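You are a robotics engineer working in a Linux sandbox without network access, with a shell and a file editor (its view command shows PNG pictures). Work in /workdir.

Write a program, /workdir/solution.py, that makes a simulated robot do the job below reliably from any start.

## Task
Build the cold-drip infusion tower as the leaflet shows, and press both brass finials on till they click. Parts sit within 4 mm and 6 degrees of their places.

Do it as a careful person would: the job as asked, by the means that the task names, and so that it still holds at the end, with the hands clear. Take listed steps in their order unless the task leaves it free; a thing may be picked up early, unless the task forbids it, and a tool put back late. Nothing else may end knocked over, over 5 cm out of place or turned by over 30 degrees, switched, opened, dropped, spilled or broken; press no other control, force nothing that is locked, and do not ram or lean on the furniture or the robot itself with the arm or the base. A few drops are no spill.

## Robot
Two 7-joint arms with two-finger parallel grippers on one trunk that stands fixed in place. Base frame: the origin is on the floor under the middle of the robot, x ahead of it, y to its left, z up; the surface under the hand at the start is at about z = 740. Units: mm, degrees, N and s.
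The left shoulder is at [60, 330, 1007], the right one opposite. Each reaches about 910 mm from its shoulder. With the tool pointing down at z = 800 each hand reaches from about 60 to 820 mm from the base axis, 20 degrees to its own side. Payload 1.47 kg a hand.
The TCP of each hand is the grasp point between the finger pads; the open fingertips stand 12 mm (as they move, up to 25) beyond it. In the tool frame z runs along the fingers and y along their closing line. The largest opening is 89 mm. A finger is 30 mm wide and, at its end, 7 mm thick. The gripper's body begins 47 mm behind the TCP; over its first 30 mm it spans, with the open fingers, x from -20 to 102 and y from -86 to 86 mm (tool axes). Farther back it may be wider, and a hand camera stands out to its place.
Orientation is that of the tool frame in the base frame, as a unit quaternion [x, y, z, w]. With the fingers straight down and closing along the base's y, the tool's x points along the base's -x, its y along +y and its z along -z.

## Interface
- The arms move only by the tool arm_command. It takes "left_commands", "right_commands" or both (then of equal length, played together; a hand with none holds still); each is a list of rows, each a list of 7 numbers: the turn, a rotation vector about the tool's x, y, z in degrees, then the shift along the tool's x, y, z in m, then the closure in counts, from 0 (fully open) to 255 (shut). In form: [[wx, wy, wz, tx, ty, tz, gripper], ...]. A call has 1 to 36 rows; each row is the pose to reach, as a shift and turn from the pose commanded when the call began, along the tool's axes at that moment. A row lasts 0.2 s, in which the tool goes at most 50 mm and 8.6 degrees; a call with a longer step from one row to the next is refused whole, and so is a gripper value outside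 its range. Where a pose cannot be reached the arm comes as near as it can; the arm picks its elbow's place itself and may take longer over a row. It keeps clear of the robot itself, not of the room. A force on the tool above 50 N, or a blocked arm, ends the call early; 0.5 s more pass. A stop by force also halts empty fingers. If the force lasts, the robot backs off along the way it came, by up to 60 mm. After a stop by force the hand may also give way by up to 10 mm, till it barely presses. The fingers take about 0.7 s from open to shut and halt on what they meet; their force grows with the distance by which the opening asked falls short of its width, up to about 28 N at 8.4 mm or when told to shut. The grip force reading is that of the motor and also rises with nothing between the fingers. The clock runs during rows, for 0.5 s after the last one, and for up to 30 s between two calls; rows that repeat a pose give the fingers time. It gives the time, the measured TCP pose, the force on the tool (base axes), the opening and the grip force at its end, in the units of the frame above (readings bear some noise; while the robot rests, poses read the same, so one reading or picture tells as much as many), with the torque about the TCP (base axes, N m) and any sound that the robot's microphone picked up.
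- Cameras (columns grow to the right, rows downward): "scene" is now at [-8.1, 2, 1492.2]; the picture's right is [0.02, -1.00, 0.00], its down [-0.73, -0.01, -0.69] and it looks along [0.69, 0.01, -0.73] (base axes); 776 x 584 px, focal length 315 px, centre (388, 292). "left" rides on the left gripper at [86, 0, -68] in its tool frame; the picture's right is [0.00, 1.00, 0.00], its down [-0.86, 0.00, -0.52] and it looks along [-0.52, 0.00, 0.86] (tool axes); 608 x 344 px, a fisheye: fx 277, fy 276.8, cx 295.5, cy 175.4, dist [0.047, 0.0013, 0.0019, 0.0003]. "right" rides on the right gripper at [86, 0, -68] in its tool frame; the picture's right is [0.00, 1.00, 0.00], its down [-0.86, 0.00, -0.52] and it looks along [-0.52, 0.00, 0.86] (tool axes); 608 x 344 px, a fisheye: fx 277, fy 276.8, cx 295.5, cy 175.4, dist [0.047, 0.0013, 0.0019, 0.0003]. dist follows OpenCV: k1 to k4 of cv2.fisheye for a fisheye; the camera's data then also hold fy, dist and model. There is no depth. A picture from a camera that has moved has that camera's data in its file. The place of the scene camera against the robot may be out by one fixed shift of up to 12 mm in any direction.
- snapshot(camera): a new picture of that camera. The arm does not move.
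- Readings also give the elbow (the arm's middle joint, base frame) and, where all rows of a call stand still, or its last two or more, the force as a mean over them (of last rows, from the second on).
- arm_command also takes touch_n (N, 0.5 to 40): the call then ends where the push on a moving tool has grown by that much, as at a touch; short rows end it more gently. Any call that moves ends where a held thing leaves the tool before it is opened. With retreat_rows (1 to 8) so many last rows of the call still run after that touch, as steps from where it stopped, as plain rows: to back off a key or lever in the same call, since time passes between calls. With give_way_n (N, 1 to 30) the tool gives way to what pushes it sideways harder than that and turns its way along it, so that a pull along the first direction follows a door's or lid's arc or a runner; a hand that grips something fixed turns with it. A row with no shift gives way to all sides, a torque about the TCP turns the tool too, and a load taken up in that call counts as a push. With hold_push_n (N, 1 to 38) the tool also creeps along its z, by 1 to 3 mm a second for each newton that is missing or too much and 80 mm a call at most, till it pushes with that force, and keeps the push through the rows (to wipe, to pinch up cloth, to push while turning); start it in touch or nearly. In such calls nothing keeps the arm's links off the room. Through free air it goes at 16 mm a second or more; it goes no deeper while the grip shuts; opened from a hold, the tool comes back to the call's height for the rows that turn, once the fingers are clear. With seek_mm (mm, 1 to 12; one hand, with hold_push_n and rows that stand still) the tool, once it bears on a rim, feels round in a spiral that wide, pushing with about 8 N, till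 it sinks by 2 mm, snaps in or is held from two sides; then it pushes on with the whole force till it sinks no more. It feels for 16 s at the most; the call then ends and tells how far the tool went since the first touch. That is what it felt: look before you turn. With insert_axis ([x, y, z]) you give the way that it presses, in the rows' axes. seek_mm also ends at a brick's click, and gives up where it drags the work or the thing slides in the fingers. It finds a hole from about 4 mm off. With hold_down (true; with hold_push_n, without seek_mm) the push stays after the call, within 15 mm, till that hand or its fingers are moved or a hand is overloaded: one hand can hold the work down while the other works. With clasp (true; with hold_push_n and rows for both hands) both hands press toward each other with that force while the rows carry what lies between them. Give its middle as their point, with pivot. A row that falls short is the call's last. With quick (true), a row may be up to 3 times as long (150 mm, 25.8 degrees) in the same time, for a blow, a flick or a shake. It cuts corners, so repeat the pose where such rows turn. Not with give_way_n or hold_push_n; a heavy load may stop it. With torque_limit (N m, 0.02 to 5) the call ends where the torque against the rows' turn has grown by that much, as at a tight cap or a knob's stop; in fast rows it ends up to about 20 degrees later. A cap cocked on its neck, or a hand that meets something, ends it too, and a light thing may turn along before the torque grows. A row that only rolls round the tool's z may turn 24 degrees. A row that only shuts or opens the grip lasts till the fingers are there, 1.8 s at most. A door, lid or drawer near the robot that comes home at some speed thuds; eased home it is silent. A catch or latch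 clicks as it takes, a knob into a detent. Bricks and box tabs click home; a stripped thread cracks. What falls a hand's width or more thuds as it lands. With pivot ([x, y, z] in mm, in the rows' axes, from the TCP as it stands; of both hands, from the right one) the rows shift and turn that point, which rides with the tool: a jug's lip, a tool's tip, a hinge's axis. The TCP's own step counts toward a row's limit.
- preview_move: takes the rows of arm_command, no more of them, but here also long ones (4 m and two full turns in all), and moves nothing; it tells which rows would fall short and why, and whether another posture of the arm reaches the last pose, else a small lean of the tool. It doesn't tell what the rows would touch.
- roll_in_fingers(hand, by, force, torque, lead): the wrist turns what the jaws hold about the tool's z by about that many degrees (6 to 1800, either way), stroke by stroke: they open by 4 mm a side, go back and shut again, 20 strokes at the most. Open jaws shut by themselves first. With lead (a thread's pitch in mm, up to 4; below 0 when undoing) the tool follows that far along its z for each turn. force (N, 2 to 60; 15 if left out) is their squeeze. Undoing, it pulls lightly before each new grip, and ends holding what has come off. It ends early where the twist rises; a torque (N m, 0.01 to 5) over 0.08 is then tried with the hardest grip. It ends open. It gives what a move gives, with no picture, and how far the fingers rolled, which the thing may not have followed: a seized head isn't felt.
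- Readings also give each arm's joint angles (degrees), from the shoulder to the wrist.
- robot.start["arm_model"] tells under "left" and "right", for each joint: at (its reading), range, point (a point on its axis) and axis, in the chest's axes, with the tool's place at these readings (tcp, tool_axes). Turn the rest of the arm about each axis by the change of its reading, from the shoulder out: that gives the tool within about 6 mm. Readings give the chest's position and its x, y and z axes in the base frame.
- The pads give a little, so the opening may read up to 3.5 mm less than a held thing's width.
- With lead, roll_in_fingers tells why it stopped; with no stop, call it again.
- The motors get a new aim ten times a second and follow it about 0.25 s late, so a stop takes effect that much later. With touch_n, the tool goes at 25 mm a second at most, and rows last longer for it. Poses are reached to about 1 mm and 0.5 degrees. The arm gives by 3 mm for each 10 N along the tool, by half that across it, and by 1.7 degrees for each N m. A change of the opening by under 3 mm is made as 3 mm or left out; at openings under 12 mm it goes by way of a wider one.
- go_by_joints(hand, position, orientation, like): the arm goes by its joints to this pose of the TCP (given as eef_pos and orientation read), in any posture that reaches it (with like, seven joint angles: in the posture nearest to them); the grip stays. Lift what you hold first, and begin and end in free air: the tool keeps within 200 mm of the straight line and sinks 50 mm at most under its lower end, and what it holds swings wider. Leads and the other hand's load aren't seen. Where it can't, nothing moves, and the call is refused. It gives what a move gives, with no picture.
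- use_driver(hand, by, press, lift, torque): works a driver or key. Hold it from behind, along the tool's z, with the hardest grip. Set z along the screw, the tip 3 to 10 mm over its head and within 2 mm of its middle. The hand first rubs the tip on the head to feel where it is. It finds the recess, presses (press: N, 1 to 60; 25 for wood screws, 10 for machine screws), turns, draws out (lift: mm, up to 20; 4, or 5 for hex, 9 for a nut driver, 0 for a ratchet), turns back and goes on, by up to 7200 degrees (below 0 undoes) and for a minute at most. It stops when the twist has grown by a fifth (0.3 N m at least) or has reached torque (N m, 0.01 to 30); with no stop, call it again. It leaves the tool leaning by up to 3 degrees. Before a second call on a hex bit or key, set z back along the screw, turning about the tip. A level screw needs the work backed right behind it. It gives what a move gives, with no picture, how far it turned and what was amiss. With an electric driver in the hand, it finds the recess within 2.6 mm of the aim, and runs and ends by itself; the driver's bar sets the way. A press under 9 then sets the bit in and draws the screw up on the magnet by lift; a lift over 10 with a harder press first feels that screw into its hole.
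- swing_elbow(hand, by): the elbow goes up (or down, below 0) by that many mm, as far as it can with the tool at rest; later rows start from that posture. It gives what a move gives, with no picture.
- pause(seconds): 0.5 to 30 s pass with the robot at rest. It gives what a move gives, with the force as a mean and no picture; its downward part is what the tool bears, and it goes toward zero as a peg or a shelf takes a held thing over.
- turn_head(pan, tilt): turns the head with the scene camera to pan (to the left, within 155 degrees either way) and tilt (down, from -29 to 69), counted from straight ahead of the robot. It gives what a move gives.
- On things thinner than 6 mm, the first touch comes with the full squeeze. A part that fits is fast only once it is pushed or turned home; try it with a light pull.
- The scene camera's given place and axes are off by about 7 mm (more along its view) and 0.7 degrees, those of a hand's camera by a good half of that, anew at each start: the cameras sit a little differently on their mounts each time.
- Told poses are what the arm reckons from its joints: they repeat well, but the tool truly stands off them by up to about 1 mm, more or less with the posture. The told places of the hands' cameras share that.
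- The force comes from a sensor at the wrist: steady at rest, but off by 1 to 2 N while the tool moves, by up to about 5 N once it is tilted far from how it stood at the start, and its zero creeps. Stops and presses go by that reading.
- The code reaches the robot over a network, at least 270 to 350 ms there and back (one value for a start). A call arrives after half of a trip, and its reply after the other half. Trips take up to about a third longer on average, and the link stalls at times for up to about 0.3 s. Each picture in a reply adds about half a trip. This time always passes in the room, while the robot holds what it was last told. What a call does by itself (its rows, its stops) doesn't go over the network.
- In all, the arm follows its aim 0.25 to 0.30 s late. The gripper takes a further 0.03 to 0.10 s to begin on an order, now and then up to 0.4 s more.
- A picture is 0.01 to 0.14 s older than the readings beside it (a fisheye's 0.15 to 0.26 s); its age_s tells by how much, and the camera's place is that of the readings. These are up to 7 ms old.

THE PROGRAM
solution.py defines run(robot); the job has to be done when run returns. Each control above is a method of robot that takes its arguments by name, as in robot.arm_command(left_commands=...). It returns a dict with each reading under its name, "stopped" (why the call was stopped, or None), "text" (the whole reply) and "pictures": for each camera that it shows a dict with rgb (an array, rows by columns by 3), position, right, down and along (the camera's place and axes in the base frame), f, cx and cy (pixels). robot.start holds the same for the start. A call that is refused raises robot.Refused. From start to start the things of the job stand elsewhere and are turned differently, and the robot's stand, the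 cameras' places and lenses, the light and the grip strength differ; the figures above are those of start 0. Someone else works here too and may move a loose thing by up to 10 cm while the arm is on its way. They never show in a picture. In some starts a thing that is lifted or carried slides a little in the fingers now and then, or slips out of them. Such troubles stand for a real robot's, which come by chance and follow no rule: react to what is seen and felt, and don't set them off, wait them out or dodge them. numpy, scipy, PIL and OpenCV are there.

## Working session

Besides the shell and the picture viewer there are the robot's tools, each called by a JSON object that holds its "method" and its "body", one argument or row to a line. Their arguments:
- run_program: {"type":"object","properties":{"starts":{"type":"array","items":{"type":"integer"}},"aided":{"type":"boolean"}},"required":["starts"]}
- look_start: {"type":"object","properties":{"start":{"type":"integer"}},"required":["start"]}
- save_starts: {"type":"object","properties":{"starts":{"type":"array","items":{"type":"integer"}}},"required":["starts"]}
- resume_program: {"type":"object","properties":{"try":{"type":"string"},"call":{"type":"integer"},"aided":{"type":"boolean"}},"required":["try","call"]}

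Start 0 reads:
clock: 0.0
left_eef_pos: [396.8, 237.1, 1043.6]
left_orientation: [0.001, 1.0, 0.0, 0.0]
left_force: [0.0, 0.0, 0.0]
left_torque: [0.0, 0.0, 0.0]
left_width: 89.0
left_grip_force: 0.1
left_joint angles: [23.1, -25.5, -6.2, 128.7, -2.8, 76.7, -162.0]
left_elbow: [-11.0, 366.0, 1294.0]
right_eef_pos: [446.5, -122.9, 994.7]
right_orientation: [0.002, 1.0, 0.002, 0.001]
right_force: [0.0, 0.0, 0.0]
right_torque: [0.0, 0.0, 0.0]
right_width: 89.0
right_grip_force: 0.0
right_joint angles: [41.7, -7.2, -12.9, 120.0, -1.6, 66.8, -150.3]
right_elbow: [78.1, -329.1, 1304.1]
chest position: [-0.0, 0.0, 1006.9]
chest axes: [[1.0, 0.0, 0.0], [0.0, 1.0, 0.0], [0.0, 0.0, 1.0]]
head pan, tilt: [1.2, 46.5]
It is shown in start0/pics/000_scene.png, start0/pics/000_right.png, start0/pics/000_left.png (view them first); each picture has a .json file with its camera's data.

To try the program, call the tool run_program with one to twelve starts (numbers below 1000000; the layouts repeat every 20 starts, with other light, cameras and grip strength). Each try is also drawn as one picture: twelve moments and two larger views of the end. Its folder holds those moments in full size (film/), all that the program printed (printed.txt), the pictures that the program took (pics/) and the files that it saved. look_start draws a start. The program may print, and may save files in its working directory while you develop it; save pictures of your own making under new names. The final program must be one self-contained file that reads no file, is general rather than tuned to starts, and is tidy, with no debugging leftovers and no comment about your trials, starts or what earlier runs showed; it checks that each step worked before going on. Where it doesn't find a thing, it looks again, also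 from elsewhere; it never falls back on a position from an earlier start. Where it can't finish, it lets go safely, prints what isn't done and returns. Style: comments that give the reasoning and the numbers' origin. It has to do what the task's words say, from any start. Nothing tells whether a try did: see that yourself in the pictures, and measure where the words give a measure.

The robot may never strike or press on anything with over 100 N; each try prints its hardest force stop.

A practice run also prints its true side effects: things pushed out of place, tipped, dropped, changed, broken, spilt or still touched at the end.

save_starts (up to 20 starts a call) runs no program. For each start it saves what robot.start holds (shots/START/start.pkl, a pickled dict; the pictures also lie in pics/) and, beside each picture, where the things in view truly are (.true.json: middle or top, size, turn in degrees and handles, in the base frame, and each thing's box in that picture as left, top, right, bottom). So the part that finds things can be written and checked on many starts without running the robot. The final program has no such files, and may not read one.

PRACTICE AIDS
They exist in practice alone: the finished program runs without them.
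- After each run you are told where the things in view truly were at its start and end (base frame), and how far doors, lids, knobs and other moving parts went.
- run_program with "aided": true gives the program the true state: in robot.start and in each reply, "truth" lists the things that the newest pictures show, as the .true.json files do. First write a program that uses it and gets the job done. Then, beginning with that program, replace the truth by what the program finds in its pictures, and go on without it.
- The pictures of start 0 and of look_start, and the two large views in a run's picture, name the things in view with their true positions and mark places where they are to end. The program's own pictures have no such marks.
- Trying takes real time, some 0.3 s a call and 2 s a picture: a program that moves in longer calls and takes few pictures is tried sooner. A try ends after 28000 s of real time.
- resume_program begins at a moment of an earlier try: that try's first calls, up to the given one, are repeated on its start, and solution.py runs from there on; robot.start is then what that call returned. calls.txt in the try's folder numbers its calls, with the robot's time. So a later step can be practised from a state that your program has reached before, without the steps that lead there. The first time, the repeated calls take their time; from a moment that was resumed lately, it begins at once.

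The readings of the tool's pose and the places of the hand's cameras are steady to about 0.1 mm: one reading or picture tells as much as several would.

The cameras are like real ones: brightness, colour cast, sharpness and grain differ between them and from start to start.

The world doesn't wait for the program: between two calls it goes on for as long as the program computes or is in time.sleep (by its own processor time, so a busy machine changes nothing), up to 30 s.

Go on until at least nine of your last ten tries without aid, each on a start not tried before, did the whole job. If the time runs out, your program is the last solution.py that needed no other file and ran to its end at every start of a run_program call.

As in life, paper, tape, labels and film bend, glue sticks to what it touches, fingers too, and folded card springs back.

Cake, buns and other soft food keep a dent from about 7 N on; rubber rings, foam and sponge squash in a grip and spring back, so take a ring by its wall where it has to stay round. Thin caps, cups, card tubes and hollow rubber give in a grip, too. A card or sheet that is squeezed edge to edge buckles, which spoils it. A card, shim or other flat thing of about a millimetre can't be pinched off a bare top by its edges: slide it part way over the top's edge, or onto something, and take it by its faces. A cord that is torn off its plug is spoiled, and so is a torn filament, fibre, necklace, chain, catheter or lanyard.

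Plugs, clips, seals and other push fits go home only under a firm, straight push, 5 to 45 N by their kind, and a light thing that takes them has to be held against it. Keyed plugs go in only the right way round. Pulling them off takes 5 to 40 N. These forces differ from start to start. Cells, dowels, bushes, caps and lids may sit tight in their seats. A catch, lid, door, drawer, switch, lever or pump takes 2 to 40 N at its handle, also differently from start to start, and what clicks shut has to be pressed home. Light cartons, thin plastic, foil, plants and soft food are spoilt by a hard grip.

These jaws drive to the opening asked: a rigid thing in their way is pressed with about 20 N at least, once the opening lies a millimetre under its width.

```bash
cd /workdir; ls -laR . | head -50; cat start0/pics/*.json; nproc; free -g; python3 -V; pip list 2>/dev/null
```

```text
.:
total 16
drwxr-xr-x  4 agent agent 4096 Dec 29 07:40 .
drwxr-xr-x 22 root  root  4096 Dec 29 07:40 ..
drwxr-xr-x  2 agent agent 4096 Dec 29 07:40 pics
drwxr-xr-x  3 agent agent 4096 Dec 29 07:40 start0

./pics:
total 8
drwxr-xr-x 2 agent agent 4096 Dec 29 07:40 .
drwxr-xr-x 4 agent agent 4096 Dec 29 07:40 ..

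./start0:
total 12
drwxr-xr-x 3 agent agent 4096 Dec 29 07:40 .
drwxr-xr-x 4 agent agent 4096 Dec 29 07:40 ..
drwxr-xr-x 2 agent agent 4096 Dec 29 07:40 pics

./start0/pics:
total 1128
drwxr-xr-x 2 agent agent   4096 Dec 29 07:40 .
drwxr-xr-x 3 agent agent   4096 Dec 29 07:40 ..
-rw-r--r-- 1 agent agent    266 Jan  1  1970 000_left.json
-rw-r--r-- 1 agent agent 287810 Jan  1  1970 000_left.png
-rw-r--r-- 1 agent agent    268 Jan  1  1970 000_right.json
-rw-r--r-- 1 agent agent 305448 Jan  1  1970 000_right.png
-rw-r--r-- 1 agent agent    192 Jan  1  1970 000_scene.json
-rw-r--r-- 1 agent agent 535197 Jan  1  1970 000_scene.png
{"position": [309.6, 237.1, 1111.0], "right": [0.0025, 1.0, 0.0016], "down": [0.8558, -0.003, 0.5173], "along": [0.5173, 0.0001, -0.8558], "f": 277.0, "cx": 295.5, "cy": 175.4, "fy": 276.8, "dist": [0.047, 0.0013, 0.0019, 0.0003], "model": "fisheye", "age_s": 0.187}{"position": [360.0, -122.1, 1063.4], "right": [0.0044, 1.0, 0.0048], "down": [0.8553, -0.0062, 0.5181], "along": [0.5181, 0.0018, -0.8553], "f": 277.0, "cx": 295.5, "cy": 175.4, "fy": 276.8, "dist": [0.047, 0.0013, 0.0019, 0.0003], "model": "fisheye", "age_s": 0.188}{"position": [-8.1, 2.0, 1492.2], "right": [0.0203, -0.9998, 0.0], "down": [-0.7256, -0.0148, -0.6879], "along": [0.6878, 0.014, -0.7258], "f": 314.6, "cx": 388.0, "cy": 292.0, "age_s": 0.023}2
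               total        used        free      shared  buff/cache   available
Mem:               3           0           3           0           0           3
Swap:              0           0           0
Python 3.13.15
```

View /workdir/start0/pics/000_scene.png

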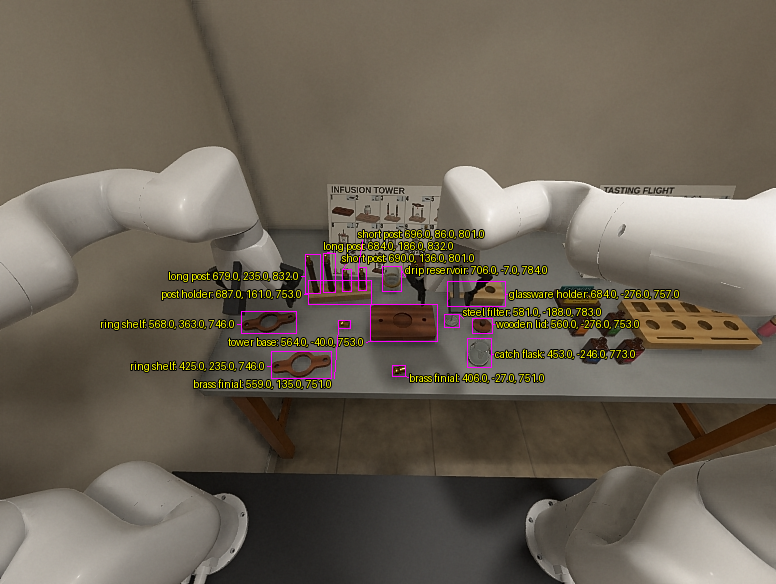

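View /workdir/start0/pics/000_right.png

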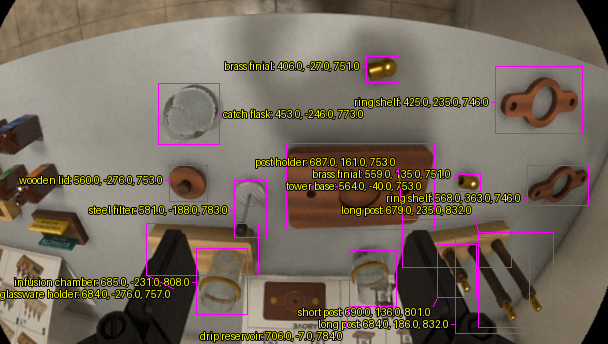

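View /workdir/start0/pics/000_left.png

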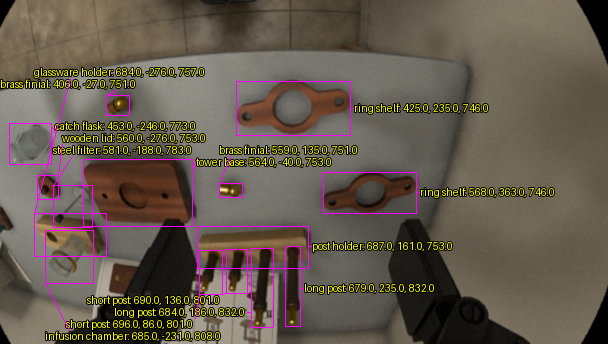

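{"method": "save_starts", "body": {
  "starts": [0,1,2,3,4,5,6,7,8,9,10,11,12,13,14,15,16,17,18,19]
}}

```text
shots/0: start.pkl, pics/000_scene.true.json, pics/000_right.true.json, pics/000_left.true.json
shots/1: start.pkl, pics/000_scene.true.json, pics/000_right.true.json, pics/000_left.true.json
shots/2: start.pkl, pics/000_scene.true.json, pics/000_right.true.json, pics/000_left.true.json
shots/3: start.pkl, pics/000_scene.true.json, pics/000_right.true.json, pics/000_left.true.json
shots/4: start.pkl, pics/000_scene.true.json, pics/000_right.true.json, pics/000_left.true.json
shots/5: start.pkl, pics/000_scene.true.json, pics/000_right.true.json, pics/000_left.true.json
shots/6: start.pkl, pics/000_scene.true.json, pics/000_right.true.json, pics/000_left.true.json
shots/7: start.pkl, pics/000_scene.true.json, pics/000_right.true.json, pics/000_left.true.json
shots/8: start.pkl, pics/000_scene.true.json, pics/000_right.true.json, pics/000_left.true.json
shots/9: start.pkl, pics/000_scene.true.json, pics/000_right.true.json, pics/000_left.true.json
shots/10: start.pkl, pics/000_scene.true.json, pics/000_right.true.json, pics/000_left.true.json
shots/11: start.pkl, pics/000_scene.true.json, pics/000_right.true.json, pics/000_left.true.json
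shots/12: start.pkl, pics/000_scene.true.json, pics/000_right.true.json, pics/000_left.true.json
shots/13: start.pkl, pics/000_scene.true.json, pics/000_right.true.json, pics/000_left.true.json
shots/14: start.pkl, pics/000_scene.true.json, pics/000_right.true.json, pics/000_left.true.json
shots/15: start.pkl, pics/000_scene.true.json, pics/000_right.true.json, pics/000_left.true.json
shots/16: start.pkl, pics/000_scene.true.json, pics/000_right.true.json, pics/000_left.true.json
shots/17: start.pkl, pics/000_scene.true.json, pics/000_right.true.json, pics/000_left.true.json
shots/18: start.pkl, pics/000_scene.true.json, pics/000_right.true.json, pics/000_left.true.json
shots/19: start.pkl, pics/000_scene.true.json, pics/000_right.true.json, pics/000_left.true.json
```

{"method": "look_start", "body": {
  "start": 1
}}

```text
clock: 0.0
left_eef_pos: [356.8, 160.7, 1093.9]
left_orientation: [-0.001, 1.0, 0.0, 0.0]
left_force: [0.0, 0.0, 0.0]
left_torque: [0.0, 0.0, 0.0]
left_width: 88.7
left_grip_force: 0.1
left_joint angles: [59.2, -28.8, -21.9, 120.8, -10.3, 86.2, -139.5]
left_elbow: [26.0, 423.9, 1286.9]
right_eef_pos: [366.2, -140.4, 1084.2]
right_orientation: [0.0, 1.0, 0.001, 0.001]
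right_force: [0.0, 0.0, 0.0]
right_torque: [0.0, 0.0, 0.0]
right_width: 88.7
right_grip_force: 0.0
right_joint angles: [59.7, -25.2, -21.8, 120.0, -9.1, 83.5, -139.2]
right_elbow: [36.0, -409.0, 1293.2]
chest position: [0.0, 0.0, 1007.1]
chest axes: [[1.0, 0.0004, 0.0], [-0.0004, 1.0, 0.0], [0.0, 0.0, 1.0]]
head pan, tilt: [2.4, 51.1]
pictures: runs/002_start1/pics/000_scene.png, runs/002_start1/pics/000_right.png, runs/002_start1/pics/000_left.png
```

```bash
cd /workdir; cat shots/0/pics/000_scene.true.json; echo; cat shots/0/pics/000_right.true.json | head -c 3000; python3 -c "
import pickle
d=pickle.load(open('shots/0/start.pkl','rb'))
for k,v in d.items():
    if k!='pictures': print(k,repr(v))
    else:
        for c,p in v.items(): print(c,{a:(b if a!='rgb' else b.shape) for a,b in p.items()})
"; python3 -c "
import numpy, scipy, cv2, PIL; print(numpy.__version__, scipy.__version__, cv2.__version__, PIL.__version__)"; python3 -c "import matplotlib; print('mpl')"; python3 -c "import sklearn"; python3 -c "import torch"; which gcc g++
```

```text
{"time_s": 0.0, "things": [{"name": "tower base", "centre": [564.0, -40.0, 753.0], "size": [190.0, 120.0, 26.0], "yaw": -88.0, "tilt": 0, "foot_top_z": [740.0, 766.0], "box": [370, 304, 437, 341]}, {"name": "long post", "centre": [679.0, 235.0, 832.0], "size": [22.0, 22.0, 165.0], "yaw": -83.0, "tilt": 0, "foot_top_z": [750.0, 915.0], "box": [305, 254, 320, 293]}, {"name": "short post", "centre": [690.0, 136.0, 801.0], "size": [22.0, 22.0, 95.0], "yaw": -83.0, "tilt": 0, "foot_top_z": [754.0, 849.0], "box": [342, 269, 351, 291]}, {"name": "ring shelf", "centre": [425.0, 235.0, 746.0], "size": [159.0, 76.0, 12.0], "yaw": -80.0, "tilt": 0, "foot_top_z": [740.0, 752.0], "box": [271, 351, 331, 378]}, {"name": "long post", "centre":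 [684.0, 186.0, 832.0], "size": [22.0, 22.0, 165.0], "yaw": -83.0, "tilt": 0, "foot_top_z": [750.0, 915.0], "box": [323, 253, 335, 292]}, {"name": "short post", "centre": [696.0, 86.0, 801.0], "size": [22.0, 22.0, 95.0], "yaw": -83.0, "tilt": 0, "foot_top_z": [754.0, 849.0], "box": [358, 267, 366, 290]}, {"name": "ring shelf", "centre": [568.0, 363.0, 746.0], "size": [159.0, 76.0, 12.0], "yaw": -77.0, "tilt": 0, "foot_top_z": [740.0, 752.0], "box": [241, 311, 296, 333]}, {"name": "infusion chamber", "centre": [685.0, -231.0, 808.0], "size": [61.0, 61.0, 96.0], "yaw": -91.0, "tilt": 0, "foot_top_z": [760.0, 856.0]}, {"name": "steel filter", "centre": [581.0, -188.0, 783.0], "size": [44.0, 44.0, 86.0], "yaw": -160.0, "tilt": 0, "foot_top_z": [740.0, 826.0], "box": [444, 314, 459, 327]}, {"name": "drip reservoir", "centre": [706.0, -7.0, 784.0], "size": [61.0, 61.0, 89.0], "yaw": -15.0, "tilt": 0, "foot_top_z": [740.0, 829.0], "box": [382, 266, 401, 291]}, {"name": "wooden lid", "centre": [560.0, -276.0, 753.0], "size": [55.0, 55.0, 27.0], "yaw": 81.0, "tilt": 0, "foot_top_z": [740.0, 767.0], "box": [472, 318, 492, 333]}, {"name": "catch flask", "centre": [453.0, -246.0, 773.0], "size": [56.0, 56.0, 66.0], "yaw": -146.0, "tilt": 0, "foot_top_z": [740.0, 806.0], "box": [467, 338, 491, 367]}, {"name": "brass finial", "centre": [406.0, -27.0, 751.0], "size": [23.0, 22.0, 33.0], "yaw": -162.0, "tilt": 89, "foot_top_z": [740.0, 762.0], "box": [392, 365, 405, 376]}, {"name": "brass finial", "centre": [559.0, 135.0, 751.0], "size": [23.0, 22.0, 33.0], "yaw": 170.0, "tilt": 89, "foot_top_z": [740.0, 762.0], "box": [338, 320, 350, 328]}, {"name": "glassware holder", "centre": [684.0, -276.0, 757.0], "size": [170.0, 75.0, 34.0], "yaw": -91.0, "tilt": 0, "foot_top_z": [740.0, 774.0],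 "box": [447, 281, 505, 306]}, {"name": "post holder", "centre": [687.0, 161.0, 753.0], "size": [200.0, 60.0, 26.0], "yaw": -83.0, "tilt": 0, "foot_top_z": [740.0, 766.0], "box": [308, 280, 371, 304]}]}
{"time_s": 0.0, "things": [{"name": "tower base", "centre": [564.0, -40.0, 753.0], "size": [190.0, 120.0, 26.0], "yaw": -88.0, "tilt": 0, "foot_top_z": [740.0, 766.0], "box": [286, 143, 434, 229]}, {"name": "long post", "centre": [679.0, 235.0, 832.0], "size": [22.0, 22.0, 165.0], "yaw": -83.0, "tilt": 0, "foot_top_z": [750.0, 915.0], "box": [478, 232, 553, 327]}, {"name": "short post", "centre": [690.0, 136.0, 801.0], "size": [22.0, 22.0, 95.0], "yaw": -83.0, "tilt": 0, "foot_top_z": [754.0, 849.0], "box": [437, 244, 476, 297]}, {"name": "ring shelf", "centre": [425.0, 235.0, 746.0], "size": [159.0, 76.0, 12.0], "yaw": -80.0, "tilt": 0, "foot_top_z": [740.0, 752.0], "box": [495, 66, 582, 133]}, {"name": "long post", "centre": [684.0, 186.0, 832.0], "size": [22.0, 22.0, 165.0], "yaw": -83.0, "tilt": 0, "foot_top_z": [750.0, 915.0], "box": [455, 237, 529, 333]}, {"name": "short post", "centre": [696.0, 86.0, 801.0], "size": [22.0, 22.0, 95.0], "yaw": -83.0, "tilt": 0, "foot_top_z": [754.0, 849.0]}, {"name": "ring shelf", "centre": [568.0, 363.0, 746.0], "size": [159.0, 76.0, 12.0], "yaw": -77.0, "tilt": 0, "foot_top_z": [740.0, 752.0], "box": [527, 165, 588, 205]}, {"name": "infusion chamber", "centre": [685.0, -231.0, 808.0], "size": [61.0, 61.0, 96.0], "yaw": -91.0, "tilt": 0, "foot_top_z": [760.0, 856.0], "box": [196, 248, 247, 314]}, {"name": "steel filter", "centre": [581.0, -188.0, 783.0], "size": [44.0, 44.0, 86.0], "yaw": -160.0, "tilt": 0, "foot_top_z": [740.0, 826.0], "box": [234, 180, 266, 237]}, {"name": "drip reservoir", "centre": [706.0, -7.0, 784.0], "size":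 [61.0, 61.0, 89.0], "yaw": -15.0, "tilt": 0, "foot_top_z": [740.0, 829.0], "box": [349, 250, 396, 306]}, {"name": "wooden lid", "centre": [560.0, -276.0, 753.0], "size": [55.0, 55.0, 27.0], "yaw": 81.0, "tilt": 0, "foot_top_z": [740.0, 767.0], "box": [169, 165, 207, 201]}, {"name": "catch flask", "centre": [453.0, -246.0, 773.0], "size": [56.0, 56.0, 66.0], "yaw": -146.0, "tilt": 0, "foot_top_z": [740.0, 806.0], "box": [158, 83, 219, 144]}, {"name": "brass finial", "centre": [406.0, -27.0, 751.0], "size": [23.0, 22.0, 33.0], "yaw": -162.0, "tilt": 89, "foot_top_z": [740.0, 762.0], "box": [366, 56, 399, 82]}, {"name": "brass finial", "centre": [559.0, 135.0, 751.0], "size": [23.0, 22.0, 33.0], "yaw": 170.0, "tilt": 89, "foot_top_z": [740.0, 762.0], "box": [457, 174, 480, 191]}, {"name": "glassware holder", "centre": [684.0, -276.0, 757.0], "size": [170.0, 75.0, 34.0], "yaw": -91.0, "tilt": 0, "foot_top_z": [740.0, 774.0], "box": [146, 223, 258, 275]}, {"name": "post holder", "centre": [687.0, 161.0, 753.0], "size": [200.0, 60.0, 26.0], "yaw": -83.0, "tilt": 0, "foot_top_z": [740.0, 766.0], "box": [402, 219, 511, 267]}]}stopped None
text 'clock: 0.0\nleft_eef_pos: [396.8, 237.1, 1043.6]\nleft_orientation: [0.001, 1.0, 0.0, 0.0]\nleft_force: [0.0, 0.0, 0.0]\nleft_torque: [0.0, 0.0, 0.0]\nleft_width: 89.0\nleft_grip_force: 0.1\nleft_joint angles: [23.1, -25.5, -6.2, 128.7, -2.8, 76.7, -162.0]\nleft_elbow: [-11.0, 366.0, 1294.0]\nright_eef_pos: [446.5, -122.9, 994.7]\nright_orientation: [0.002, 1.0, 0.002, 0.001]\nright_force: [0.0, 0.0, 0.0]\nright_torque: [0.0, 0.0, 0.0]\nright_width: 89.0\nright_grip_force: 0.0\nright_joint angles: [41.7, -7.2, -12.9, 120.0, -1.6, 66.8, -150.3]\nright_elbow: [78.1, -329.1, 1304.1]\nchest position: [-0.0, 0.0, 1006.9]\nchest axes: [[1.0, 0.0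, 0.0], [0.0, 1.0, 0.0], [0.0, 0.0, 1.0]]\nhead pan, tilt: [1.2, 46.5]'
clock 0.0
left_eef_pos [396.8, 237.1, 1043.6]
left_orientation [0.001, 1.0, 0.0, 0.0]
left_force [0.0, 0.0, 0.0]
left_torque [0.0, 0.0, 0.0]
left_width 89.0
left_grip_force 0.1
left_joint angles [23.1, -25.5, -6.2, 128.7, -2.8, 76.7, -162.0]
left_elbow [-11.0, 366.0, 1294.0]
right_eef_pos [446.5, -122.9, 994.7]
right_orientation [0.002, 1.0, 0.002, 0.001]
right_force [0.0, 0.0, 0.0]
right_torque [0.0, 0.0, 0.0]
right_width 89.0
right_grip_force 0.0
right_joint angles [41.7, -7.2, -12.9, 120.0, -1.6, 66.8, -150.3]
right_elbow [78.1, -329.1, 1304.1]
chest position [-0.0, 0.0, 1006.9]
chest axes [[1.0, 0.0, 0.0], [0.0, 1.0, 0.0], [0.0, 0.0, 1.0]]
head pan, tilt [1.2, 46.5]
scene {'position': array([  -8.1,    2. , 1492.2]), 'right': array([ 0.0203, -0.9998,  0.    ]), 'down': array([-0.7256, -0.0148, -0.6879]), 'along': array([ 0.6878,  0.014 , -0.7258]), 'f': 314.6, 'cx': 388.0, 'cy': 292.0, 'age_s': 0.023, 'rgb': (584, 776, 3)}
right {'position': array([ 360. , -122.1, 1063.4]), 'right': array([0.0044, 1.    , 0.0048]), 'down': array([ 0.8553, -0.0062,  0.5181]), 'along': array([ 0.5181,  0.0018, -0.8553]), 'f': 277.0, 'cx': 295.5, 'cy': 175.4, 'fy': 276.8, 'dist': array([0.047 , 0.0013, 0.0019, 0.0003]), 'model': 'fisheye', 'age_s': 0.188, 'rgb': (344, 608, 3)}
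left {'position': array([ 309.6,  237.1, 1111. ]), 'right': array([0.0025, 1.    , 0.0016]), 'down': array([ 0.8558, -0.003 ,  0.5173]), 'along': array([ 5.173e-01,  1.000e-04, -8.558e-01]), 'f': 277.0, 'cx': 295.5, 'cy': 175.4, 'fy': 276.8, 'dist': array([0.047 , 0.0013, 0.0019, 0.0003]), 'model': 'fisheye', 'age_s': 0.187, 'rgb': (344, 608, 3)}
arm_model {'left': {'at': [23.07, -25.51, -6.2, 128.7, -2.75, 76.7, -161.99], 'range': [[-175.0, 175.0], [-116.0, 118.0], [-175.0, 175.0], [-3.0, 181.0], [-175.0, 175.0], [-95.0, 178.0], [-175.0, 175.0]], 'point': [[60.0, 330.0, 0.0], [60.0, 330.0, 0.0], [-56.1, 379.4, 264.4], [-10.5, 366.2, 286.9], [324.4, 260.6, 283.4], [324.4, 260.6, 283.4], [396.6, 237.0, 186.4]], 'axis': [[0.0, 0.0, -1.0], [0.3919, 0.92, 0.0], [0.3962, -0.1688, -0.9025], [0.2999, 0.9528, -0.0465], [-0.925, 0.3024, 0.2301], [0.3107, 0.9505, 0.0002], [0.0, -0.0002, 1.0]], 'slides': [False, False, False, False, False, False, False], 'tcp': [396.6, 237.1, 36.6], 'tool_axes': [[-1.0, 0.0016, 0.0], [0.0016, 1.0, 0.0002], [0.0, 0.0002, -1.0]]}, 'right': {'at': [41.68, -7.19, -12.92, 120.05, -1.6, 66.82, -150.28], 'range': [[-175.0, 175.0], [-116.0, 118.0], [-175.0, 175.0], [-3.0, 181.0], [-175.0, 175.0], [-95.0, 178.0], [-175.0, 175.0]], 'point': [[60.0, -330.0, 0.0], [60.0, -330.0, 0.0], [32.6, -354.4, 290.7], [78.3, -329.4, 297.1], [380.1, -161.1, 234.4], [380.1, -161.1, 234.4], [446.4, -123.4, 137.6]], 'axis': [[0.0, 0.0, 1.0], [-0.6649, 0.7469, 0.0], [-0.0934, -0.0832, 0.9921], [-0.4825, 0.8755, 0.028], [0.8007, 0.4538, -0.3912], [-0.4922, 0.8705, 0.0022], [0.0011, 0.0032, -1.0]], 'slides': [False, False, False, False, False, False, False], 'tcp': [446.5, -122.9, -12.2], 'tool_axes': [[-1.0, 0.004, -0.0011], [0.004, 1.0, 0.0032], [0.0011, 0.0032, -1.0]]}}
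2.3.5 1.16.1 4.12.0 12.3.0Traceback (most recent call last):
  File "<string>", line 1, in <module>
    import matplotlib; print('mpl')
    ^^^^^^^^^^^^^^^^^
ModuleNotFoundError: No module named 'matplotlib'
Traceback (most recent call last):
  File "<string>", line 1, in <module>
    import sklearn
ModuleNotFoundError: No module named 'sklearn'
Traceback (most recent call last):
  File "<string>", line 1, in <module>
    import torch
ModuleNotFoundError: No module named 'torch'
which: no gcc in (/usr/local/sbin:/usr/local/bin:/usr/sbin:/usr/bin:/sbin:/bin)
which: no g++ in (/usr/local/sbin:/usr/local/bin:/usr/sbin:/usr/bin:/sbin:/bin)
```

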